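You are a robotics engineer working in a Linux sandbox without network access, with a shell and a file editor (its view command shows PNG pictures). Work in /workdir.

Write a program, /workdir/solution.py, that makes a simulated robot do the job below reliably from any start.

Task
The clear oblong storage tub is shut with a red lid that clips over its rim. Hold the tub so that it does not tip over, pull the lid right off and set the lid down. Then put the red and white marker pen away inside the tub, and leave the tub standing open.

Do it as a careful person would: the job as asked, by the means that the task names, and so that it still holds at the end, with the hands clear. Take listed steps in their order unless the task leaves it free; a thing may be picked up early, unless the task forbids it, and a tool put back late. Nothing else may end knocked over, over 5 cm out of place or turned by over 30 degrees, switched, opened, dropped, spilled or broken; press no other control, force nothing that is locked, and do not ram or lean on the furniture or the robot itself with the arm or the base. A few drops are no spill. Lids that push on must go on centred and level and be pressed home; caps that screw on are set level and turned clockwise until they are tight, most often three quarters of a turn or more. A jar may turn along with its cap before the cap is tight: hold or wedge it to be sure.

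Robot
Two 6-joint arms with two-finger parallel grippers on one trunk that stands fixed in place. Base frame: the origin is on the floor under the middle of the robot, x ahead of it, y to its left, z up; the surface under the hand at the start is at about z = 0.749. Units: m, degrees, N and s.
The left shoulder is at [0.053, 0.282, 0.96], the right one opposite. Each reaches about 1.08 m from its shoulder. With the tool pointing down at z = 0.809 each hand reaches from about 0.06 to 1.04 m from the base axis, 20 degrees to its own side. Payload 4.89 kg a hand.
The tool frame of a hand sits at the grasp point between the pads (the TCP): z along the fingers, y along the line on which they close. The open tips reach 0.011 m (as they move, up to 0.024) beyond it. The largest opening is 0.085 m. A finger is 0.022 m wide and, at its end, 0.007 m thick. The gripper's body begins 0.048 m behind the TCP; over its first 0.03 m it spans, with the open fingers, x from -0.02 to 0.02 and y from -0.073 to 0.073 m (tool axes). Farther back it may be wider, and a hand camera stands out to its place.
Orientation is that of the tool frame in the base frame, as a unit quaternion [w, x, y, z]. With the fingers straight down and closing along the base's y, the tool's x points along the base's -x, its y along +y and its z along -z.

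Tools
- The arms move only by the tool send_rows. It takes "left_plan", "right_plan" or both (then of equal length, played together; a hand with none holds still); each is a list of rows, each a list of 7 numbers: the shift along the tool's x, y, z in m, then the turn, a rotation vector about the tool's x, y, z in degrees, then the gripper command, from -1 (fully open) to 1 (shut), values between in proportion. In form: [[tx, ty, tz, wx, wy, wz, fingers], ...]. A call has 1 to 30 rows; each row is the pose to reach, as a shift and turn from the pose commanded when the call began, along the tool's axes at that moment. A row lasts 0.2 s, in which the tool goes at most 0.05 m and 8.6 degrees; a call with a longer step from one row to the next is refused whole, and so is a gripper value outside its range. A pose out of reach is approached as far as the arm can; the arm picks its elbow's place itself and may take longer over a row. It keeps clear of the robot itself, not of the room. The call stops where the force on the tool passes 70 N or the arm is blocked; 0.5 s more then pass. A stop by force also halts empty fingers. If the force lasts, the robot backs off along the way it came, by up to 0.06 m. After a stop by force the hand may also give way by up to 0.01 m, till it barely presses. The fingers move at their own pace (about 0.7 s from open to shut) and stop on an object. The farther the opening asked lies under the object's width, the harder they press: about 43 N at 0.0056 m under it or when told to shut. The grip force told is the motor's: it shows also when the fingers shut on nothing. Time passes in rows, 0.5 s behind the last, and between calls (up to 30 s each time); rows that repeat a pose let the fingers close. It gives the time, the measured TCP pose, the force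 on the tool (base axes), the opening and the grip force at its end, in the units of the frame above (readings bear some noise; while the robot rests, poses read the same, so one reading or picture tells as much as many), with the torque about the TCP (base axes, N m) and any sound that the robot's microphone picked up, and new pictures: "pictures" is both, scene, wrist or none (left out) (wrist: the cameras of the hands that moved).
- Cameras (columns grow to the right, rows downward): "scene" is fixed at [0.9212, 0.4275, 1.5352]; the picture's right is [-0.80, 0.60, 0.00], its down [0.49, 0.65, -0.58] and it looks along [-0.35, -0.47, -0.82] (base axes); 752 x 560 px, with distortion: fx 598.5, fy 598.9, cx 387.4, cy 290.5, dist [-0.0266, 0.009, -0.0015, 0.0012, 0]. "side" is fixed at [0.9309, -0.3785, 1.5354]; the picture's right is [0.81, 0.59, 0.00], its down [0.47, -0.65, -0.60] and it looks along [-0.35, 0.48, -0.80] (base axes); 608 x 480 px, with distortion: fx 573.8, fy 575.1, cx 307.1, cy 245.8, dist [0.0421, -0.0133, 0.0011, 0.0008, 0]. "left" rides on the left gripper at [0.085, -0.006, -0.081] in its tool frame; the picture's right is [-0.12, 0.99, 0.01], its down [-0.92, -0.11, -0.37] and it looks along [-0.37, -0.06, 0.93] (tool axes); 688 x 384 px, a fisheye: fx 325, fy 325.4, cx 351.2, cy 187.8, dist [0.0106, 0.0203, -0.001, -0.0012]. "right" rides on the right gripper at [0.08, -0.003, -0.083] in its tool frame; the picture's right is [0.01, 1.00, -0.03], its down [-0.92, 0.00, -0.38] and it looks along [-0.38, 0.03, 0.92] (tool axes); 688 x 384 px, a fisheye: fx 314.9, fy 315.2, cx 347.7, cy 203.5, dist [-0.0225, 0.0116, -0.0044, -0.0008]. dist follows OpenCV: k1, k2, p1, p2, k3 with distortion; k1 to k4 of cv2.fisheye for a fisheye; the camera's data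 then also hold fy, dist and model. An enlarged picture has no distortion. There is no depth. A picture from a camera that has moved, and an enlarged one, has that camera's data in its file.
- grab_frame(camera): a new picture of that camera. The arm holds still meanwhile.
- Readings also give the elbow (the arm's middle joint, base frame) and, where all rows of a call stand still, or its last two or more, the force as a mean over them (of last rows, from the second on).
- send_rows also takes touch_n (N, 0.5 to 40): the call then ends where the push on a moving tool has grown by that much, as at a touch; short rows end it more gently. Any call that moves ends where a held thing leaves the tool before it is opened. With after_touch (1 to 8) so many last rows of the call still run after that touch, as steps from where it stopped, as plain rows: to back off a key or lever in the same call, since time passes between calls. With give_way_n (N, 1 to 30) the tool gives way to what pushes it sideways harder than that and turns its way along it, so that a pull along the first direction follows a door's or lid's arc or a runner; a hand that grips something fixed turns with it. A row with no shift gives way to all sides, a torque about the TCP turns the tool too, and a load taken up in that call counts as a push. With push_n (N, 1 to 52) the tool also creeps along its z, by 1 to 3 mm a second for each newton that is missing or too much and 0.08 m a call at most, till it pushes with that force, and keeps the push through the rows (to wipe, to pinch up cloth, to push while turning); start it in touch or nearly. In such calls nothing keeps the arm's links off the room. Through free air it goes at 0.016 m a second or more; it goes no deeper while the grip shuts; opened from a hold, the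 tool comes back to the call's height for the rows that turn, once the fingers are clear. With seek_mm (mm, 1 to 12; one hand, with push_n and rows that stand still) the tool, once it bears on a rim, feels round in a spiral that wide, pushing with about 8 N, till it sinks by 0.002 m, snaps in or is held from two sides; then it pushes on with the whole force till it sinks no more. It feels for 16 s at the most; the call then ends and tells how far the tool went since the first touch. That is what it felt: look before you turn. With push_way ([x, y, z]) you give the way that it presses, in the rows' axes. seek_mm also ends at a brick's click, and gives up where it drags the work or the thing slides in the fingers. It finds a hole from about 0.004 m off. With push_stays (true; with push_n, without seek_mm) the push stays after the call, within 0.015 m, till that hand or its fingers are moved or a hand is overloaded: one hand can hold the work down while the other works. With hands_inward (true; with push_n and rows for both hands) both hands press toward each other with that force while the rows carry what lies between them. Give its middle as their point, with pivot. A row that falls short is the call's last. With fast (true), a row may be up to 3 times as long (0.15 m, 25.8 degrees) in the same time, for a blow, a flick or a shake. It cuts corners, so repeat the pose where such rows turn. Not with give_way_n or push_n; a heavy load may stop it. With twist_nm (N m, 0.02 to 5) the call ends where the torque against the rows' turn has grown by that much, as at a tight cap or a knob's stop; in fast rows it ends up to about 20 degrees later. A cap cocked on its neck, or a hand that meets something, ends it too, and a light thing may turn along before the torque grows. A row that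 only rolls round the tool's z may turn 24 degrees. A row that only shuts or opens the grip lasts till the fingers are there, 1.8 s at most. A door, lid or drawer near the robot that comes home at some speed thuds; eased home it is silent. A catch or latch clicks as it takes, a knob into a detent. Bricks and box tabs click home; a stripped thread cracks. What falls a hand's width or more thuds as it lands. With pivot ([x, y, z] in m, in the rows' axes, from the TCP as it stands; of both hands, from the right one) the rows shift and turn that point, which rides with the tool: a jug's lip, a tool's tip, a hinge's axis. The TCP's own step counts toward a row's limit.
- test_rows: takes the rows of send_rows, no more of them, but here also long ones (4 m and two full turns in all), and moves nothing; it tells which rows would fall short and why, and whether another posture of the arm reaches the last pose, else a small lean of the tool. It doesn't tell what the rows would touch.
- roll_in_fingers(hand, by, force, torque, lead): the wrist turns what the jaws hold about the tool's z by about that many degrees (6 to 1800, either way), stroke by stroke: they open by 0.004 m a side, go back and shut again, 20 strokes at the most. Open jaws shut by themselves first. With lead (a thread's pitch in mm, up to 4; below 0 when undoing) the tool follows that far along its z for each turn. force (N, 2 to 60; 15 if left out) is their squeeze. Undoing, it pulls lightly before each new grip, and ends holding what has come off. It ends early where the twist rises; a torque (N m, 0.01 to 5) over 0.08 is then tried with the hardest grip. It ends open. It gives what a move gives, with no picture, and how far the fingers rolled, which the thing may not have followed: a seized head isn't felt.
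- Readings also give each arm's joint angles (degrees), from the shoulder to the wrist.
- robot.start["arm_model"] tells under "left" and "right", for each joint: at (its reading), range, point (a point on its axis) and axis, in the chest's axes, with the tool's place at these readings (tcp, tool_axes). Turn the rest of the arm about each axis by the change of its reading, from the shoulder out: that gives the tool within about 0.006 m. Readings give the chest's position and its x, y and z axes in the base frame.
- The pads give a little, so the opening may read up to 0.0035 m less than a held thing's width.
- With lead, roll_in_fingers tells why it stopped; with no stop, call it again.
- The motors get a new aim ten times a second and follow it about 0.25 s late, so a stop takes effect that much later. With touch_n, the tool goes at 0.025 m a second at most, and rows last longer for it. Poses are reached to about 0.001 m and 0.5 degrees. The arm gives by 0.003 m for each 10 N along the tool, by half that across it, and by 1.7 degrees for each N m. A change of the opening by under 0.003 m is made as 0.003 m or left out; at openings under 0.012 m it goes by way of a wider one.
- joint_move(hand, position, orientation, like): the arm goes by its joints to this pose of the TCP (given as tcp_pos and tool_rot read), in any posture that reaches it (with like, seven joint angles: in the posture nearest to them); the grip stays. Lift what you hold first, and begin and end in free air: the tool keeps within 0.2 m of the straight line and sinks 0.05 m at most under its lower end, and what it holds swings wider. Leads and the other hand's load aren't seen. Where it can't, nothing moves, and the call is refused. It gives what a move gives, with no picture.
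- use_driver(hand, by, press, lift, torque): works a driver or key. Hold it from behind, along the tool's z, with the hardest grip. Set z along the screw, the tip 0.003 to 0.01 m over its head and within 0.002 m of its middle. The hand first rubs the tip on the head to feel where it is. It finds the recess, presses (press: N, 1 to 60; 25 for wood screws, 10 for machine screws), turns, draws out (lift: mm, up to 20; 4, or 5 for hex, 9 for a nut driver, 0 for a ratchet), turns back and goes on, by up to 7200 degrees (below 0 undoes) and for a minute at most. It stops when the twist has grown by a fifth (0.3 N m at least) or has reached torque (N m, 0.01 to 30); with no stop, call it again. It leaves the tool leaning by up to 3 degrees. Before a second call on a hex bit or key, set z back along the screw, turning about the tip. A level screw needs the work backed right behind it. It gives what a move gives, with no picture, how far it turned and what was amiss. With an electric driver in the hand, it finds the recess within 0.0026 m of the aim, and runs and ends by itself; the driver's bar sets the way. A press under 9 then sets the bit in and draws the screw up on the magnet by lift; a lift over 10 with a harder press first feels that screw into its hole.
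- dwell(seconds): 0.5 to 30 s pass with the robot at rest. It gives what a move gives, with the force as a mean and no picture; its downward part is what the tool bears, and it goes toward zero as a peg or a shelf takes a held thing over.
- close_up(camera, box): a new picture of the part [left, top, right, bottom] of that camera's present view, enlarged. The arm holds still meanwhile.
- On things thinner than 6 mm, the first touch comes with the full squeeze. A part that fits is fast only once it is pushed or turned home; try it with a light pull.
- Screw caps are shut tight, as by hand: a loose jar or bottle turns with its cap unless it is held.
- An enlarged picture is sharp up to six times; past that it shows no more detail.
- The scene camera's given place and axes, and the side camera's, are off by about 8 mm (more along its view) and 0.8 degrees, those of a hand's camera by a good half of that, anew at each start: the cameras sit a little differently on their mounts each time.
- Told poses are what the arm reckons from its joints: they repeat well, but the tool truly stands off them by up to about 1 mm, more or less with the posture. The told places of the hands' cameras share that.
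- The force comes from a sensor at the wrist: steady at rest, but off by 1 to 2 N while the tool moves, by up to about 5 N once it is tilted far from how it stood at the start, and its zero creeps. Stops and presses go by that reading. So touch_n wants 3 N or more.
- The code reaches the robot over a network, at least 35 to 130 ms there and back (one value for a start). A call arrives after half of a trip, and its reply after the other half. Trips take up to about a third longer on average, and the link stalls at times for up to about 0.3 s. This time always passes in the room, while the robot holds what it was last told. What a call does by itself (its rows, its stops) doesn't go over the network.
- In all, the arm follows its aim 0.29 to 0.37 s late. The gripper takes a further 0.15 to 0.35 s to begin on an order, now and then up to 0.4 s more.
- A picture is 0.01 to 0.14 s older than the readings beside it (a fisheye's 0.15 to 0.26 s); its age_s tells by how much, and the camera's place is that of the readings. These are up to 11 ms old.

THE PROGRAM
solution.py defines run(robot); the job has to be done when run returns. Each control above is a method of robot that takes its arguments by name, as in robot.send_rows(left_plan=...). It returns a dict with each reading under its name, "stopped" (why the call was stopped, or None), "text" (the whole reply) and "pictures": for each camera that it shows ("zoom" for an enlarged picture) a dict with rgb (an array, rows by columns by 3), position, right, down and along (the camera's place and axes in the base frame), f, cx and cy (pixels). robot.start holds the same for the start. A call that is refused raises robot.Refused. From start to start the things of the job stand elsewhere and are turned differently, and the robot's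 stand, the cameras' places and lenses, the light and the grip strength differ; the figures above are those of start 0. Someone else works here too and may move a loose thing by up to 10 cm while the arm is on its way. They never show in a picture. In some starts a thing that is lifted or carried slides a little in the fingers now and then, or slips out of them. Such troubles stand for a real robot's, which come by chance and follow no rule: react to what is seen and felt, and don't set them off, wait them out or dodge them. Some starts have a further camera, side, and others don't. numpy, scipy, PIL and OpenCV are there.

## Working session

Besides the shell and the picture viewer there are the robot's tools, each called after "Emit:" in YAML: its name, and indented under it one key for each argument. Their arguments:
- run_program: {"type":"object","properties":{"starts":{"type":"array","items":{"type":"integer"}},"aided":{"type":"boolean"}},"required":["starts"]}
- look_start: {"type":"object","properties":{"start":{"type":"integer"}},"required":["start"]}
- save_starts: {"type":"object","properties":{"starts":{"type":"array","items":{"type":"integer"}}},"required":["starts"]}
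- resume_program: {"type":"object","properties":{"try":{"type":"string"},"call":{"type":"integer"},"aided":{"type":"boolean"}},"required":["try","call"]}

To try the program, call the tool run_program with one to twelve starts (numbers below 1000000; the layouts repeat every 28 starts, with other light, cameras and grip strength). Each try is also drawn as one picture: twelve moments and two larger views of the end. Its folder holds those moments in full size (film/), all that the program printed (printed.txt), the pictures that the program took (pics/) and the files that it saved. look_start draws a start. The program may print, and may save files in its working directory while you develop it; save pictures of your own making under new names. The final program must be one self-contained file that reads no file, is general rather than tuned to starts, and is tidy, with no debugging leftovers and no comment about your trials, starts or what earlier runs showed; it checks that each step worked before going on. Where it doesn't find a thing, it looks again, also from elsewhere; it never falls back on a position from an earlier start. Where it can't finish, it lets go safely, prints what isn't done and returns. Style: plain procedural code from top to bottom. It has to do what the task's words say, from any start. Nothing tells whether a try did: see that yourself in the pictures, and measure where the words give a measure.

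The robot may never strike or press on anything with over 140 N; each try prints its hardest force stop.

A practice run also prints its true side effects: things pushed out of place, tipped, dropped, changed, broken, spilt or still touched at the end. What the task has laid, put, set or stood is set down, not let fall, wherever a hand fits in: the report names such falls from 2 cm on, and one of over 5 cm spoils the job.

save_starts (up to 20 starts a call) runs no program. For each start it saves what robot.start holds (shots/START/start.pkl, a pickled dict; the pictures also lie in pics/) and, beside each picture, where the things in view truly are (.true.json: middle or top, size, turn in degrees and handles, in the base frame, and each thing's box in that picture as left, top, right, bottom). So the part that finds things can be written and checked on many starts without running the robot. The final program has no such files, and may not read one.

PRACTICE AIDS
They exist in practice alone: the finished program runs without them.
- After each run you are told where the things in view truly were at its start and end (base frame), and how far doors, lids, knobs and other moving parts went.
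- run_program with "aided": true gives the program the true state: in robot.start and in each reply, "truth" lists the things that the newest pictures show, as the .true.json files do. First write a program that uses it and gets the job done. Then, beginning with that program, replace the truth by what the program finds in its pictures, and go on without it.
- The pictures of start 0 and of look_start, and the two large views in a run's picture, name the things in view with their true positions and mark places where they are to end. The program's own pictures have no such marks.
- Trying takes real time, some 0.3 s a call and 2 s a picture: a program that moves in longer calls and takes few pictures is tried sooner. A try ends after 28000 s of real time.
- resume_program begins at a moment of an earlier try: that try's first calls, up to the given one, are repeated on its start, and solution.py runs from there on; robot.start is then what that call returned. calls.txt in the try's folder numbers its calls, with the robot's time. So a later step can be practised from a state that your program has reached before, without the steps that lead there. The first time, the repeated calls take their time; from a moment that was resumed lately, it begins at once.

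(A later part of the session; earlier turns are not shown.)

```bash
cd /workdir && wc -l src/*.py && cat src/a_head.py src/b_arm.py src/c_cam.py src/d_find.py
```

```text
  161 src/a_head.py
  112 src/b_arm.py
   62 src/c_cam.py
  165 src/d_find.py
  109 src/e_map.py
   95 src/f_tub.py
  171 src/g_lid.py
  145 src/h_pinch.py
  188 src/i_pen.py
   40 src/y_run.py
   67 src/z_dev.py
    1 src/zz_plan.py
 1316 total
"""Open the clear storage tub, set its lid down and put the marker pen inside.

One hand (the holder) grips the tub's body from the end that faces the table's edge. The other
(the opener) clamps a long edge of the lid, peels it off and lays it on bare table. The holder
then lets go, fetches the pen and lowers it into the tub.

Poses are 4 x 4 matrices in the base frame; lengths are in metres and angles in degrees.
"""
from contextlib import suppress
from functools import partial
from itertools import product
from operator import itemgetter
from types import SimpleNamespace

import cv2
import numpy as np
from scipy import ndimage
from scipy.optimize import least_squares
from scipy.spatial.distance import cdist
from scipy.spatial.transform import Rotation

AHEAD, LEFTWARD, UP = np.eye(3)
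HANDS = ("left", "right")
ROUGH_TABLE_Z = 0.75
CELL = 0.004            # mesh of the grids laid over the table
MOUNT_SPREAD = np.array([0.004, 0.004, 0.009, 0.45, 0.45, 0.7])     # likely error of a hand camera's told pose

# Tub, lid and pen each have x along their length and z up. The tub's origin is the middle of its
# foot, the lid's the middle of its skirt's lower edge, the pen's its middle, with x toward the cap.
TUB_HALF, TUB_HEIGHT, TUB_CORNER = (0.081, 0.045), 0.061, 0.027
LID_HALF, LID_HEIGHT, LID_CORNER = (0.0843, 0.0484), 0.0165, 0.029
TUB_FLOOR = 0.004       # thickness of the tub's floor
TUB_WAIST = 0.0776      # the opening of jaws that grip the tub's body
TUB_PLAY = 0.023        # fingers in its middle go this far sideways till they meet the wall
LID_SEAT = 0.051        # height of the lid's origin on the shut tub
LID_FLAPS = 0.006       # its end flaps hang this far below the skirt
LID_RIM = 0.012         # width of its raised rim
PEN_HALF, PEN_RADIUS = (0.0675, 0.009), 0.009
PEN_BARREL = (-0.0595, 0.0205)      # its white part, along x

FULLY_OPEN, AJAR = 0.085, 0.036
TIP = 0.0225            # nearly shut fingers reach this far beyond the TCP
# Balls (centre in the tool frame, radius) round the fingers, their knuckles and links, the hand's body and its camera.
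FINGER_BALLS = np.array([[0, 0.019, 0.004, 0.012], [0, 0.038, -0.032, 0.013], [0, 0.043, -0.06, 0.017],
                         [0, 0.05, -0.088, 0.017]])
HAND_BALLS = np.vstack([FINGER_BALLS, FINGER_BALLS * [1, -1, 1, 1],
                        [0, 0, -0.11, 0.042], [0, 0, -0.17, 0.042], [0.085, 0, -0.1, 0.03]])
JOINT_RADIUS = 0.06
CLUTTER_HEIGHT = 0.24   # anything big on the table is taken to be this tall
OVERHANG = 0.1          # and to jut out over its foot by this share of the height
AMPLE_ROOM = 0.02
OPEN_DEPTH = 0.1        # things are carried this far behind the table's edge
TRIES = 5


class Setback(Exception):
    """A step has failed in a way that trying again did not mend."""


# ---------------------------------------------------------------- geometry

def unit(v):
    return v / np.linalg.norm(v, axis=-1, keepdims=True)


def level(v):
    return unit(v * [1.0, 1.0, 0.0])


def heading(angle):
    angle = np.radians(angle)
    return np.stack([np.cos(angle), np.sin(angle), np.zeros_like(angle)], -1)


def bearing(v):
    return np.degrees(np.arctan2(v[1], v[0]))


def dipped(direction, angle):
    """A level direction, tipped downward by the angle."""
    return direction * np.cos(np.radians(angle)) - UP * np.sin(np.radians(angle))


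def make_pose(place, axes):
    pose = np.eye(4)
    pose[:3, :3], pose[:3, 3] = axes, place
    return pose


def aimed(place, z, x):
    """The pose at a place with this z axis and its x axis as near to x as may be."""
    y = unit(np.cross(z, x))
    return make_pose(place, np.column_stack([np.cross(y, z), y, z]))


def shifted(pose, by):
    return make_pose(pose[:3, 3] + by, pose[:3, :3])


def turned(pose, pivot, axis, angle):
    turn = Rotation.from_rotvec(axis * angle, degrees=True).as_matrix()
    return make_pose(pivot + turn @ (pose[:3, 3] - pivot), turn @ pose[:3, :3])


def stepped(pose, step):
    """The pose after a shift (step[:3]) and a turn (step[3:]) in its own axes."""
    return pose @ make_pose(step[:3], Rotation.from_rotvec(step[3:], degrees=True).as_matrix())


def step_between(first, second):
    change = np.linalg.inv(first) @ second
    return np.r_[change[:3, 3], Rotation.from_matrix(change[:3, :3]).as_rotvec(degrees=True)]


def gap(first, second):
    """Distance and angle between two poses."""
    step = step_between(first, second)
    return np.linalg.norm(step[:3]), np.linalg.norm(step[3:])


def filled_in(poses, stride, swing):
    """A way through the poses in even steps of at most this length and angle."""
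    way = [poses[0]]
    for first, second in zip(poses, poses[1:]):
        distance, angle = gap(first, second)
        count = int(max(distance / stride, angle / swing)) + 1
        step = step_between(first, second)
        way += [stepped(first, step * (k + 1) / count) for k in range(count)]
    return way


def to_base(pose, points):
    return np.asarray(points) @ pose[:3, :3].T + pose[:3, 3]


def to_own(pose, points):
    return (np.asarray(points) - pose[:3, 3]) @ pose[:3, :3]


def rounded_oblong(half, corner, z, inset=0.0):
    """The corner points of an oblong with rounded corners, anticlockwise."""
    arcs = []
    for k, (sx, sy) in enumerate([(1, 1), (-1, 1), (-1, -1), (1, -1)]):
        centre = [sx * (half[0] - corner), sy * (half[1] - corner), z]
        arcs.append(centre + (corner - inset) * heading(90 * k + np.linspace(0, 90, 7)))
    return np.vstack(arcs)


def spaced(loop, count):
    """Evenly spaced points on a closed line."""
    loop = np.vstack([loop, loop[:1]])
    run_length = np.r_[0, np.cumsum(np.linalg.norm(np.diff(loop, axis=0), axis=1))]
    marks = np.linspace(0, run_length[-1], count, endpoint=False)
    return np.column_stack([np.interp(marks, run_length, column) for column in loop.T])


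def beyond(pose, half, points):
    """How far points lie outside an oblong footprint."""
    return np.linalg.norm(np.maximum(np.abs(to_own(pose, points)[..., :2]) - half, 0), axis=-1)


# ---------------------------------------------------------------- arms

def read_arm(start, hand):
    """Link lengths and joint limits of one arm."""
    model = start["arm_model"][hand]
    chest = np.array(start["chest axes"])
    points = start["chest position"] + np.array([*model["point"], model["tcp"]]) @ chest
    axes = np.array(model["axis"]) @ chest
    in_plane = points - np.outer(points @ axes[1], axes[1])
    return SimpleNamespace(
        base=points[0],
        offset=(points[5] - points[0]) @ axes[1],
        upper=np.linalg.norm(in_plane[3] - in_plane[1]),
        fore=np.linalg.norm(in_plane[4] - in_plane[3]),
        link=abs((points[7] - points[5]) @ axes[5]),
        tool=abs((points[7] - points[5]) @ axes[6]),
        limits=np.array(model["range"]))


def posture(arm, pose, flip=1):
    """Joint angles and joint places for a tool pose, or None if it is out of easy reach.

    flip is 1 for the wrist as it hangs with the tool down, and -1 for the wrist turned over,
    which keeps the forearm above a tool that points outward.
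    """
    side, x, z = np.sign(arm.offset), pose[:3, 0], pose[:3, 2]
    wrist = pose[:3, 3] - arm.tool * z
    away = wrist - arm.base
    if np.hypot(*away[:2]) < 1.5 * abs(arm.offset):
        return None
    pan = np.arctan2(away[1], away[0]) - np.arcsin(arm.offset / np.hypot(*away[:2]))
    ahead = heading(np.degrees(pan))
    across = np.cross(UP, ahead)
    link = flip * unit(np.cross(z, across))
    knuckle = wrist - arm.link * link
    cuff = knuckle - arm.offset * across
    out, rise = (cuff - arm.base) @ ahead, cuff[2] - arm.base[2]
    reach = np.hypot(out, rise)
    if not 0.15 < reach < arm.upper + arm.fore - 0.012:
        return None
    bend = np.arccos((reach ** 2 - arm.upper ** 2 - arm.fore ** 2) / (2 * arm.upper * arm.fore))
    lean = np.arctan2(out, rise) - np.arctan2(arm.fore * np.sin(bend), arm.upper + arm.fore * np.cos(bend))
    joints = np.degrees([side * pan, lean, 0, bend, lean + bend + np.arctan2(link[2], link @ ahead),
                         flip * np.arccos(side * z @ across), side * np.arctan2(np.cross(x, link) @ z, -link @ x)])
    joints = arm.limits[:, 0] + (joints - arm.limits[:, 0]) % 360
    spare = np.minimum(joints - arm.limits[:, 0], arm.limits[:, 1] - joints)
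    if np.delete(spare, 2).min() < 5:
        return None
    elbow = arm.base + arm.upper * (ahead * np.sin(lean) + UP * np.cos(lean))
    return SimpleNamespace(joints=joints, wrist=wrist, knuckle=knuckle, cuff=cuff, elbow=elbow)


def tool_pose(job, hand):
    axes = Rotation.from_quat(np.roll(job.now[hand + "_tool_rot"], -1)).as_matrix()
    return make_pose(job.now[hand + "_tcp_pos"], axes)


def opening(job, hand):
    return job.now[hand + "_width"]


def holds(job, hand):
    """Whether the jaws are shut on something."""
    return job.jaws[hand] == 0 and opening(job, hand) > 0.008


def move(job, hand, *poses, stride=0.035, swing=8.0, **options):
    """Go straight from pose to pose and come to rest. Tells whether the way was finished."""
    way = filled_in([tool_pose(job, hand), *poses], stride, swing)[1:] + [poses[-1]] * 2
    fingers = 1 - 2 * job.jaws[hand] / FULLY_OPEN
    while way:
        here = tool_pose(job, hand)
        rows = [[*step_between(here, pose).tolist(), fingers] for pose in way[:30]]
        job.now = job.robot.send_rows(**{hand + "_plan": rows}, **options)
        job.popped |= "heard: pop" in job.now["text"]
        if job.now["stopped"]:
            return False
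        way = way[30:]
    return True


def travel(job, hand, *poses, **options):
    """A move through free air, which has to arrive."""
    move(job, hand, *poses, **options)
    distance, angle = gap(tool_pose(job, hand), poses[-1])
    if distance > 0.015 or angle > 5:
        raise Setback(f"the {hand} hand did not get where it was sent")


def swing_to(job, hand, pose, flip=1):
    """Go by the joints to a pose in free air, in the given posture of the wrist."""
    goal = posture(job.arms[hand], pose, flip)
    if goal is None:
        raise Setback(f"a pose is out of the {hand} hand's reach")
    turn = np.roll(Rotation.from_matrix(pose[:3, :3]).as_quat(), 1)
    job.now = job.robot.joint_move(hand=hand, position=pose[:3, 3].tolist(), orientation=turn.tolist(),
                                   like=goal.joints.tolist())
    if job.now["stopped"]:
        raise Setback(f"the {hand} arm met something on its way")
    job.now = job.robot.dwell(seconds=0.5)


def set_jaws(job, hand, width):
    job.jaws[hand] = width
    job.now = job.robot.send_rows(**{hand + "_plan": [[0, 0, 0, 0, 0, 0, 1 - 2 * width / FULLY_OPEN]] * 3})


def rest(job, hand):
    """Draw a hand back to hang in front of its shoulder."""
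    swing_to(job, hand, aimed(job.arms[hand].base + [0.33, 0, 0.14], -UP, -AHEAD))


# ---------------------------------------------------------------- pictures

def make_view(picture, mount=np.zeros(6)):
    """A picture with its camera's pose, corrected by the error of the camera's mount."""
    colour = cv2.GaussianBlur(np.float32(picture["rgb"]), (0, 0), 0.7)
    r, g, b = np.moveaxis(colour, -1, 0)
    axes = np.column_stack([picture["right"], picture["down"], picture["along"]])
    told = make_pose(picture["position"], axes)
    return SimpleNamespace(lens=picture, told=told, pose=stepped(told, mount), colour=colour,
                           red=(r - g - np.abs(g - b)) / (r + g + b + 30), pale=np.log(colour.min(-1) + 20),
                           grey=(colour.min(-1) + 20) / (colour.max(-1) + 20))


def take_view(job, camera):
    picture = job.robot.grab_frame(camera=camera)["pictures"][camera]
    return make_view(picture, job.mounts.get(camera, np.zeros(6)))


def project(view, points, pose=None):
    """Pixels of points of the base frame; NaN for points outside the lens's field."""
    x, y, z = np.moveaxis(to_own(view.pose if pose is None else pose, points), -1, 0)
    lens = view.lens
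    k = lens.get("dist", np.zeros(5))
    radius = np.hypot(x, y) + 1e-12
    angle = np.arctan2(radius, z)
    if lens.get("model") == "fisheye":
        gain = angle * np.polyval([k[3], k[2], k[1], k[0], 1], angle ** 2) / radius
        u, v = x * gain, y * gain
    else:
        x, y = x / np.maximum(z, 1e-3), y / np.maximum(z, 1e-3)
        square = x * x + y * y
        gain = np.polyval([k[4], k[1], k[0], 1], square)
        u = x * gain + 2 * k[2] * x * y + k[3] * (square + 2 * x * x)
        v = y * gain + 2 * k[3] * x * y + k[2] * (square + 2 * y * y)
    pixels = np.stack([lens["cx"] + lens["f"] * u, lens["cy"] + lens.get("fy", lens["f"]) * v], -1)
    return np.where(angle[..., None] < 1.0, pixels, np.nan)


def read_pixels(image, pixels):
    """The image's values at pixels; NaN outside it."""
    if image.ndim == 3:
        return np.stack([read_pixels(plane, pixels) for plane in np.moveaxis(image, -1, 0)], -1)
    columns, rows = np.moveaxis(np.nan_to_num(pixels, nan=-9.0), -1, 0)
    return ndimage.map_coordinates(image, [rows, columns], order=1, cval=np.nan)


def look_down(job, hand, target, distance, facing):
    """A view of the target from a hand's camera, from as steeply above as the arm can get."""
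    arm = job.arms[hand]
    outward = level(target - arm.base)
    in_tool = to_base(job.cameras[hand], [0, 0, distance])
    other = tool_pose(job, HANDS[hand == HANDS[0]])
    for lean in range(0, 50, 5):
        axes = turned(aimed(target, -UP, -facing), target, np.cross(outward, UP), lean)
        pose = shifted(axes, -axes[:3, :3] @ in_tool)
        if posture(arm, pose) and posture(arm, shifted(pose, 0.02 * outward)) and gap(pose, other)[0] > 0.25:
            with suppress(job.robot.Refused):
                swing_to(job, hand, pose)
                return take_view(job, hand)
    raise Setback(f"the {hand} hand cannot get near enough to look")


# ---------------------------------------------------------------- finding things

# Points whose hull is each thing's shape, and level rings just outside, just inside and well inside it.
BODIES = {
    "lid": np.vstack([rounded_oblong(LID_HALF, LID_CORNER, z, inset)
                      for z, inset in [(0, 0), (0.0148, 0), (LID_HEIGHT, 0.003)]]),
    "tub": np.vstack([rounded_oblong(TUB_HALF, TUB_CORNER, z, inset)
                      for z, inset in [(0, 0.016), (0.0585, 0), (TUB_HEIGHT, 0.002)]]),
    "pen": np.vstack([np.roll(radius * heading(np.arange(0, 360, 15)), 1, 1) + [x, 0, 0]
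                      for x, radius in [(-PEN_HALF[0], 0.0083), (0.062, PEN_RADIUS), (PEN_HALF[0], 0.005)]])}
RINGS = {thing: np.array([spaced(rounded_oblong(half, corner, z, inset), 40) for inset in insets])
         for thing, half, corner, z, insets in [("lid", LID_HALF, LID_CORNER, 0.01, (-0.016, 0.006, 0.024)),
                                                ("tub", TUB_HALF, TUB_CORNER, TUB_HEIGHT, (-0.008, 0.003, 0.003)),
                                                ("pen", PEN_HALF, 0.008, 0, (-0.009, 0.005, 0.007))]}


def is_red(thing, points):
    """Which points of a thing are red; the others are pale."""
    if thing == "pen":
        return (points[:, 0] < PEN_BARREL[0]) | (points[:, 0] > PEN_BARREL[1])
    return np.full(len(points), thing == "lid")


def table_grid(centre, reach):
    """A level square grid of points round a centre."""
    marks = np.arange(-reach, reach, CELL)
    return centre + np.stack([*np.meshgrid(marks, marks, indexing="ij"), np.zeros((len(marks),) * 2)], -1)


def spot(view, thing, centre, reach):
    """The few level poses near a centre, and at its height, where the view looks most like the thing.

    Each comes after a likeness: about 1 where red parts are redder and pale parts paler than what lies round them.
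    """
    rings, margin = RINGS[thing], int(0.12 / CELL)
    grid = table_grid(centre + rings[0, 0] * UP, reach + margin * CELL)
    pixels, size = project(view, grid), len(grid) - 2 * margin
    red, pale, grey = (read_pixels(image, pixels) / 0.1 for image in (view.red, view.pale, view.grey - 0.6))
    shade = np.maximum(red, 0.3)
    poses = [aimed(np.zeros(3), UP, heading(angle)) for angle in range(0, 360 if thing == "pen" else 180, 6)]
    likeness = []
    for pose in poses:
        votes = {}
        for red_here, probes in zip(is_red(thing, rings[1]), to_base(pose, rings).swapaxes(0, 1)):
            out, rim, mid = (np.s_[i:i + size, j:j + size] for i, j, _ in np.rint(probes / CELL).astype(int) + margin)
            if red_here:
                contrast = np.minimum(red[rim], red[mid]) - shade[out]
            else:
                contrast = np.minimum(pale[rim] - pale[out], grey[mid])
            votes.setdefault(red_here, []).append(np.minimum(np.fmax(contrast, -0.5), 1))
        likeness.append(np.min([sum(part) / len(part) for part in votes.values()], axis=0))
    best, best_turn = np.max(likeness, axis=0), np.argmax(likeness, axis=0)
    places, found = grid[margin:-margin, margin:-margin] - rings[0, 0] * UP, []
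    for _ in range(4):
        peak = np.unravel_index(best.argmax(), best.shape)
        found.append((best[peak], shifted(poses[best_turn[peak]], places[peak])))
        best[np.linalg.norm(places - places[peak], axis=-1) < 0.05] = -1
    return [(score, pose) for score, pose in found if score > 0.2]


def outline(view, thing, pose, span):
    """Points of a thing's silhouette, their outward normals, and where the picture has that edge."""
    body = BODIES[thing]
    gaze = aimed(view.pose[:3, 3], unit(pose[:3, 3] - view.pose[:3, 3]), view.pose[:3, 0])
    rays = to_own(gaze, to_base(pose, body))
    points = spaced(body[cv2.convexHull(np.float32(rays[:, :2] / rays[:, 2:]), returnPoints=False)[:, 0]], 120)
    pixels = project(view, to_base(pose, points))
    along = unit(np.roll(pixels, -1, 0) - np.roll(pixels, 1, 0))
    normals = np.column_stack([along[:, 1], -along[:, 0]])
    offsets = np.arange(-span - 2, span + 2.1, 0.5)
    scan = pixels[:, None] + offsets[:, None] * normals[:, None]
    tone = np.where(is_red(thing, points)[:, None], read_pixels(view.red, scan), read_pixels(view.pale, scan))
    colour = read_pixels(view.colour, scan)
    fall = np.nan_to_num(tone[:, :-8] - tone[:, 8:])
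    slope = np.nan_to_num(np.linalg.norm(colour[:, 3:-5] - colour[:, 5:-3], axis=-1))
    offsets = offsets[4:-4]
    weight = slope ** 2 * (np.abs(offsets - offsets[fall.argmax(1), None]) <= 2) + 1e-9
    edges = pixels + normals * (weight @ offsets / weight.sum(1))[:, None]
    on_flap = (thing == "lid") & (np.abs(points[:, 0]) > LID_HALF[0] - 0.01) & (np.abs(points[:, 1]) < 0.028)
    keep = (fall.max(1) > 0.04) & ~on_flap
    in_picture = np.count_nonzero(np.isfinite(tone).all(1) & ~on_flap)
    return points[keep], normals[keep], edges[keep], max(in_picture, len(points) // 2)


def softened(misses, scale):
    """Misses made smaller from about this scale on, so that false edges weigh little."""
    return scale * np.sign(misses) * np.sqrt(np.log1p((misses / scale) ** 2))


def fit(views, thing, pose, free=(0, 1, 5), mount=None):
    """Fit a thing's silhouette to views, changing the listed parts of its pose.

    With a mount error given, the views are of one hand camera. That error is then fitted too, and so is
    the little by which the arm strays from its told pose in each view.
    Returns the pose, the mount error and the share of the outline that fits in the worst view.
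    """
    free = list(free)
    errors = np.zeros(0) if mount is None else np.r_[mount / MOUNT_SPREAD, np.zeros(3 * len(views))]

    def unpack(values):
        step = np.zeros(6)
        step[free], common, strays = np.split(values, [len(free), len(free) + 6])
        cameras = [shifted(stepped(view.told, common * MOUNT_SPREAD), 0.003 * np.tanh(stray / 3))
                   for view, stray in zip(views, strays.reshape(-1, 3))]
        return stepped(pose, step * np.repeat([0.004, 1], 3)), cameras or [view.pose for view in views]

    def misses(values):
        trial, cameras = unpack(values)
        return [np.nan_to_num(((project(view, to_base(trial, points), camera) - edges) * normals).sum(1), nan=9.0)
                for view, camera, (points, normals, edges, _) in zip(views, cameras, outlines)]

    def faults(values):
        return np.r_[0.3 * softened(np.concatenate(misses(values)), span / 4), 0.003 * values, values[len(free):]]

    for span in (24, 12, 5, 3)[thing != "lid":]:
        outlines = [outline(view, thing, pose, span) for view in views]
        best = least_squares(faults, np.r_[np.zeros(len(free)), errors], max_nfev=25, ftol=1e-4).x
        share = min(np.count_nonzero(np.abs(miss) < 1.5) / seen[3] for miss, seen in zip(misses(best), outlines))
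        (pose, placed), errors = unpack(best), best[len(free):]
        for view, camera in zip(views, placed):
            view.pose = camera
    return pose, None if mount is None else errors[:6] * MOUNT_SPREAD, share


def sight(view, thing, centre, reach):
    """The thing's pose near a centre, or None, after a rating up to 1 of how well the view bears it out.

    The thing may be a little nearer or farther than the camera's told place makes it.
    """
    best, eye = (0.57, None), view.pose[:3, 3]
    for (score, guess), free in product(spot(view, thing, centre, reach), [(0, 1, 5), (0, 1, 2, 5)]):
        pose, _, share = fit([view], thing, guess, free)
        ray, slack = pose[:3, 3] - eye, centre[2] - pose[2, 3]
        rating = share * score ** 0.4 - 4 * abs(slack)
        best = max(best, (rating, shifted(pose, slack * ray / ray[2])), key=itemgetter(0))
    return best


def look(job, thing, centre, reach):
    """The thing's pose from the first camera that shows it well, or None."""
    best = 0.0, None
    for camera in job.all_cameras:
        best = max(best, sight(take_view(job, camera), thing, centre, reach), key=itemgetter(0))
        if best[0] > 0.72:
            break
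    return best[1]


def search(job, thing, height, hands):
    """A rough pose of a thing anywhere on the table. The hands look from elsewhere till a camera shows it."""
    centre = np.array([0.65, 0.0, height])
    pose = look(job, thing, centre, 0.8)
    for inward, hand in product((25, 0, 50), hands):
        if pose is not None:
            break
        arm = job.arms[hand]
        outward = heading(inward * np.sign(arm.offset))
        swing_to(job, hand, aimed(arm.base + 0.6 * outward + 0.15 * UP, dipped(outward, 80), -outward))
        pose = look(job, thing, centre, 0.8)
        rest(job, hand)
    if pose is None:
        raise Setback(f"the {thing} was not found")
    return pose
```

```bash
cd /workdir && cat src/h_pinch.py src/i_pen.py
```

```text
# ---------------------------------------------------------------- working from above

def view_from_above(job, place, turn):
    facing = heading(bearing(job.table.edge[:3, 0]) + turn)
    return look_down(job, job.holder, on_table(job, place, 0), 0.42, facing)


def locate_tub(job):
    """Measure where the open tub stands."""
    for turn, reach in (0, 0.12), (50, 0.12), (-50, 0.12), (25, 0.35), (-25, 0.35):
        _, tub = sight(view_from_above(job, job.tub[:3, 3], turn), "tub", job.tub[:3, 3], reach)
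        if tub is not None and depth_of(job, tub[:3, 3]) > 0.02:
            job.tub = facing_away(job, tub)
            return
    raise Setback("the open tub was not seen standing on the table")


def locate(job, thing, pose):
    """Measure the place, height and slope of lid or pen from two sides, searching for it if it has gone."""
    lowest, reach, rolls, free = {"pen": (PEN_RADIUS, 0.25, [0], (0, 1, 2, 4, 5)),
                                  "lid": (LID_FLAPS, 0.12, [0, 70, -70], range(6))}[thing]
    for turn in (0, 40, -40, 20):
        views = [view_from_above(job, pose[:3, 3], turn + aside) for aside in (45, -45)]
        guesses = [guess for view, rise in product(views, (0, 0.03, 0.06))
                   for _, guess in spot(view, thing, on_table(job, pose[:3, 3], lowest + rise), reach)]
        fits = [fit(views, thing, stepped(guess, np.array([0, 0, 0, roll, 0, 0])), free)
                for guess, roll in product(guesses, rolls)]
        for fitted, _, share in sorted(fits, key=itemgetter(2), reverse=True):
            if share > 0.55 and -0.005 < fitted[2, 3] - job.tub[2, 3] < TUB_HEIGHT + 0.03:
                return fitted
        if turn:
            pose = search(job, thing, job.tub[2, 3] + lowest, [job.holder])
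    raise Setback(f"the {thing} was not seen clearly")


def over_open_table(job, pose):
    """A pose shifted square to the table's edge till it is over the open strip along that edge."""
    return shifted(pose, (OPEN_DEPTH - depth_of(job, pose[:3, 3])) * job.table.edge[:3, 0])


def pinch_way(job, bar, end, pitch, roll, shift):
    """The way to pinch a bar (the pen or a rim) with the fingertips: over open table, just above it, and at it.

    The camera points to one end. The hand leans along and across the bar, and grips it off its middle by the shift.
    """
    centre, along = to_base(bar, shift * AHEAD), end * level(bar[:3, 0])
    grip = aimed(centre + 0.015 * UP, -UP, along)
    grip = turned(turned(grip, centre, np.cross(UP, along), pitch), centre, along, roll)
    grip = shifted(grip, -(np.abs(np.sin(np.radians([pitch, roll]))) @ [0.011, 0.02]) * grip[:3, 2])
    hover = shifted(grip, 0.03 * grip[:3, 2] / grip[2, 2])
    return [over_open_table(job, shifted(hover, 0.09 * UP)), hover, grip]


def plain_pinches(job):
    """The holder's pinches, as hand, end, pitch, roll and shift, that also fit into the tub."""
    return list(product([job.holder], (1, -1), range(-20, 21, 5), range(-10, 11, 5), [0]))


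def plan_pinch(job, bar, others=(), obstacles=()):
    """The pinch with most room and least lean: a plain one, unless one of the others leaves clearly more room.

    After a miss the other end is preferred, which gives the camera another view.
    """
    def cost(hand, end, pitch, roll, shift):
        lean = 0.00015 * abs(pitch) + 0.00003 * roll ** 2 + 0.06 * abs(shift) + 0.001 * (end != job.next_end)
        return lean + 0.006 * ((hand, end, pitch, roll, shift) not in plain) + 0.002 * (hand != job.holder)

    plain = plain_pinches(job)
    return best_choice([*plain, *others], cost,
                       lambda hand, *pinch: clearance(job, hand, pinch_way(job, bar, *pinch), *obstacles),
                       "reach down to a loose thing")


def hover_over(job, hand, way):
    swing_to(job, hand, way[0])
    job.jaws[hand] = AJAR
    travel(job, hand, way[1], stride=0.015)


def reach_down(job, hand, way):
    """Feel the way down to a pinch. Tells whether the fingers got deep enough."""
    move(job, hand, *way[1:], stride=0.003, touch_n=4)
    return gap(tool_pose(job, hand), way[-1])[0] < 0.012


def rise_open(job, hand):
    """Take a hand up, out from under any overhang, and open it so that its camera has a free view."""
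    here = tool_pose(job, hand)
    height = here[2, 3] - job.tub[2, 3]
    safe = TUB_HEIGHT + 0.04 if beyond(job.tub, TUB_HALF, here[:3, 3]) < 0.08 else 0.06
    move(job, hand, shifted(here, max(safe - height, 0) * UP),
         over_open_table(job, shifted(here, (0.15 - height) * UP)), stride=0.015)
    set_jaws(job, hand, FULLY_OPEN)


def skimming(job, poses, in_hand, half):
    """A way that keeps a carried thing low, so that it cannot fall far, and lifts it only near the tub."""
    way = []
    for pose in filled_in(poses, 0.014, 7.5):
        rim = footprint(pose @ in_hand, half)
        height = np.interp(beyond(job.tub, TUB_HALF, rim).min(), [0.03, 0.07], [TUB_HEIGHT + 0.032, 0.045])
        way.append(shifted(pose, (job.tub[2, 3] + height - rim[:, 2].min()) * UP))
    return way


def move_lid(job):
    """Pinch the loose lid by the long rim that is higher, or else farther from the tub, and lay it on bare table."""
    def handiness(point):
        return to_base(job.lid, point)[2] + 0.2 * beyond(job.tub, TUB_HALF, to_base(job.lid, point))

    to_rim = max(([0, side * (LID_HALF[1] - LID_RIM / 2), LID_HEIGHT - 0.002] for side in (1, -1)), key=handiness)
    rim = aimed(to_base(job.lid, to_rim), UP, job.lid[:3, 0])
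    hand, *pinch = plan_pinch(job, rim)
    way = pinch_way(job, rim, *pinch)
    hover_over(job, hand, way)
    if reach_down(job, hand, way):
        set_jaws(job, hand, 0)
    if holds(job, hand):
        grip = tool_pose(job, hand)
        in_hand = np.linalg.inv(grip) @ shifted(rim, -rim[:3, :3] @ to_rim)

        def laying(lid):
            lid = lid if lid[:3, 0] @ rim[:3, 0] > 0 else turned(lid, lid[:3, 3], UP, 180)
            return shifted(lid @ np.linalg.inv(in_hand), -0.01 * UP)

        down = laying(plan_lid_spot(job, lambda lid: clearance(job, hand, [grip, laying(lid)])))
        if move(job, hand, *skimming(job, [grip, down], np.linalg.inv(grip) @ job.lid, LID_HALF), stride=0.016):
            move(job, hand, down, stride=0.003, touch_n=4)
        job.lid = tool_pose(job, hand) @ in_hand
        set_jaws(job, hand, AJAR)
    rise_open(job, hand)


def settle_lid(job):
    """See to it that the lid rests on the table alone."""
    for _ in range(TRIES):
        job.lid = locate(job, "lid", job.lid)
        rim = footprint(job.lid, LID_HALF)
        flat, on_edge = rim[:, 2].max() < job.tub[2, 3] + LID_FLAPS + 0.014, abs(job.lid[2, 2]) < 0.15
        if flat or (on_edge and beyond(job.tub, TUB_HALF, rim).min() > 0.005):
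            return
        move_lid(job)
    raise Setback("the lid does not lie flat on the table")


# ---------------------------------------------------------------- the pen

# The ways to hold the pen in the tub: the tub's end that the camera points to, and the hand's lean.
TUB_ENTRIES = list(product((1, -1), range(0, 21, 4)))


def lined_up(view, pen):
    """The pen's pose, slid lengthwise to where the view shows its red and white parts."""
    ridge = np.outer(np.linspace(-0.12, 0.12, 241), AHEAD) + PEN_RADIUS * UP
    red = np.nan_to_num(np.sign(read_pixels(view.red, project(view, to_base(pen, ridge))) - 0.08))
    pattern = is_red("pen", ridge) & (np.abs(ridge[:, 0]) < PEN_HALF[0])
    match = np.correlate(red, pattern, "same") - 100 * np.abs(ridge[:, 0])
    return shifted(pen, ridge[match.argmax(), 0] * pen[:3, 0])


def pen_lies_still(job, hand):
    """Measure the pen from close by. Tells whether it is where it was."""
    view = take_view(job, hand)
    pen, _, share = fit([view], "pen", lined_up(view, job.pen), (0, 1, 5) if hand == job.holder else (0, 1, 2, 5))
    pen[2, 3] = job.pen[2, 3]
    if share < 0.28 or gap(pen, job.pen)[0] > (0.008 if hand == job.holder else 0.02):
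        return False
    job.pen = pen
    return True


def push_tub(job, aside):
    """Push the open tub sideways by this much, with both fingers against the inside of its wall."""
    bar = job.tub @ aimed(0.033 * UP, UP, LEFTWARD)
    hand, *pinch = plan_pinch(job, bar)
    way = pinch_way(job, bar, *pinch)
    swing_to(job, hand, way[0])
    job.jaws[hand] = 0.055
    if reach_down(job, hand, way):
        across = np.sign(aside) * job.tub[:3, 1]
        move(job, hand, shifted(way[-1], (abs(aside) + TUB_PLAY) * across), stride=0.004, touch_n=6)
        pushed = max((tool_pose(job, hand)[:3, 3] - way[-1][:3, 3]) @ across - TUB_PLAY, 0)
        move(job, hand, shifted(way[-1], pushed * across), stride=0.008)
        job.tub = shifted(job.tub, pushed * across)
        job.aside += np.sign(aside) * pushed
    rise_open(job, hand)


def pinch_pen(job, hand, *pinch):
    """Tells whether the pen is in the fingers."""
    hover_over(job, hand, pinch_way(job, job.pen, *pinch))
    if (pen_lies_still(job, hand) and reach_down(job, hand, pinch_way(job, job.pen, *pinch))
            and pen_lies_still(job, hand)):
        set_jaws(job, hand, 0)
        job.in_hand = np.linalg.inv(tool_pose(job, hand)) @ job.pen
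    return holds(job, hand)


def carry_way(job, hand, goal):
    """The pen's way to over a goal. It is turned early, to lie like the tub, so that it cannot roll off the table."""
    here = tool_pose(job, hand)
    out = over_open_table(job, here)
    return skimming(job, [here, out, make_pose(out[:3, 3], goal[:3, :3]), goal], job.in_hand, PEN_HALF)


def let_pen_go(job, hand, floor):
    """Lower the pen till it or the hand touches, and ease the fingers off it."""
    move(job, hand, floor, stride=0.0018, touch_n=3)
    job.jaws[hand] = opening(job, hand) + 0.007
    move(job, hand, shifted(tool_pose(job, hand), 0.002 * UP), stride=0.0006)


def bring_pen_nearer(job, hand, *obstacles):
    """Lay the pinched pen on open table near the tub, where the holder can take it by its middle."""
    edge, grip = job.table.edge, tool_pose(job, hand)

    def laying(aside, turn):
        place = to_base(edge, [OPEN_DEPTH, to_own(edge, job.tub[:3, 3])[1] - job.side * aside, PEN_RADIUS])
        return turned(shifted(grip, place - job.pen[:3, 3]), place, UP, turn)

    def cost(aside, turn):
        along_edge = abs(heading(bearing(job.pen[:3, 0]) + turn) @ edge[:3, 1])
        return 0.05 * abs(aside - 0.1) + 0.00003 * abs(turn) + 0.006 * along_edge

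    def room(*choice):
        down = laying(*choice)
        pen = down @ job.in_hand
        if not any(followed(job, job.holder, pinch_way(job, pen, end, 0, 0, 0)) for end in (1, -1)):
            return -np.inf
        rim = footprint(pen, PEN_HALF)
        least = min(charted(job, job.table.from_any, rim).min(), *(obstacle(rim).min() for obstacle in obstacles))
        way = [*carry_way(job, hand, down), down]
        return min(least - 0.04, clearance(job, hand, way) + lacking, clearance(job, hand, way[-2:], *obstacles))

    lacking = max(AMPLE_ROOM - clearance(job, hand, [grip]), 0)
    down = laying(*best_choice(product(np.arange(-0.3, 0.52, 0.03), range(-90, 91, 30)), cost, room, "fetch the pen"))
    if move(job, hand, *carry_way(job, hand, down), stride=0.016):
        let_pen_go(job, hand, down)


def tub_way(job, end, lean):
    """The poses that hold the pen along the tub: over its middle, inside its rim and on its floor."""
    along = job.in_hand[:3, 0] * np.sign(job.in_hand[0, 0])
    in_tool = aimed(job.in_hand[:3, 3], unit(np.cross(along, LEFTWARD)), along)
    floor = job.tub @ aimed((TUB_FLOOR + PEN_RADIUS) * UP, dipped(AHEAD, 90 - lean), end * AHEAD)
    return [shifted(floor @ np.linalg.inv(in_tool), height * UP) for height in (0.08, 0.04, 0)]


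def take_aim(job):
    """Measure the pen in the fingers, and the tub below it."""
    view, tool = take_view(job, job.holder), tool_pose(job, job.holder)
    job.in_hand = np.linalg.inv(tool) @ lined_up(view, tool @ job.in_hand)
    tub, _, share = fit([view], "tub", job.tub)
    if share > 0.4:
        job.tub = tub
    return share > 0.4


def room_to_tub(job, end, lean):
    above, _, floor = tub_way(job, end, lean)
    return clearance(job, job.holder, [*carry_way(job, job.holder, above), floor])


def put_pen_in(job):
    """Carry the pen to the tub and lay it inside. If that will not do, it goes back on the table."""
    hand, taken_from = job.holder, tool_pose(job, job.holder)

    def cost(end, lean):
        return 0.00005 * gap(taken_from, tub_way(job, end, lean)[0])[1] + 0.001 * lean

    choice = best_choice(TUB_ENTRIES, cost, partial(room_to_tub, job), "bring the pen to the tub")
    way = carry_way(job, hand, tub_way(job, *choice)[0])
    if move(job, hand, *way, stride=0.016) and holds(job, hand) and take_aim(job):
        above, inside, floor = tub_way(job, *choice)
        if move(job, hand, above, inside, stride=0.003, touch_n=3):
            let_pen_go(job, hand, floor)
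    if holds(job, hand) and move(job, hand, *way[::-1], stride=0.016):
        let_pen_go(job, hand, taken_from)


def advance_pen(job):
    """Do the next thing that the pen needs: clear away what crowds it, fetch it, or put it into the tub."""
    on_bare_table = job.pen[2, 3] - job.tub[2, 3] < PEN_RADIUS + 0.006
    awkward = []
    if on_bare_table:
        job.pen = aimed(on_table(job, job.pen[:3, 3], PEN_RADIUS), UP, job.pen[:3, 0])
        awkward = product(HANDS, (1, -1), range(-50, 21, 10), (0, -8, 8, -15, 15), (0, -0.025, 0.025, -0.05, 0.05))
    tub, lid = partial(from_block, job.tub, TUB_HALF, TUB_HEIGHT), partial(from_block, job.lid, LID_HALF, LID_HEIGHT)
    hand, *pinch = choice = plan_pinch(job, job.pen, awkward, (tub, lid))
    way = pinch_way(job, job.pen, *pinch)
    tight = min(clearance(job, hand, way), 0.002) if on_bare_table else -np.inf
    if clearance(job, hand, way, tub) < tight:
        push_tub(job, -0.07 * np.sign(to_own(job.tub, job.pen[:3, 3])[1]))
        return
    if clearance(job, hand, way, lid) < tight:
        move_lid(job)
        settle_lid(job)
        return
    if hand != job.holder:
        rest(job, job.holder)
    if pinch_pen(job, *choice):
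        if choice in plain_pinches(job) and any(room_to_tub(job, *entry) > -np.inf for entry in TUB_ENTRIES):
            put_pen_in(job)
        else:
            bring_pen_nearer(job, hand, tub, lid)
        job.pen = tool_pose(job, hand) @ job.in_hand
    else:
        job.next_end = -pinch[0]
    rise_open(job, hand)
    if hand != job.holder:
        rest(job, hand)


def pen_is_inside(job):
    ends = to_own(job.tub, to_base(job.pen, np.outer([1, -1], PEN_HALF[0] * AHEAD)))
    return (np.abs(ends) < [*TUB_HALF, TUB_HEIGHT - 2 * PEN_RADIUS]).all()


def stow_pen(job):
    job.aside = 0.0
    for _ in range(3 * TRIES):
        locate_tub(job)
        job.pen = locate(job, "pen", job.pen)
        if not pen_is_inside(job):
            advance_pen(job)
        elif abs(job.aside) > 0.02:
            push_tub(job, -job.aside)
        else:
            rest(job, job.holder)
            return
    raise Setback("the pen did not get into the tub")
```

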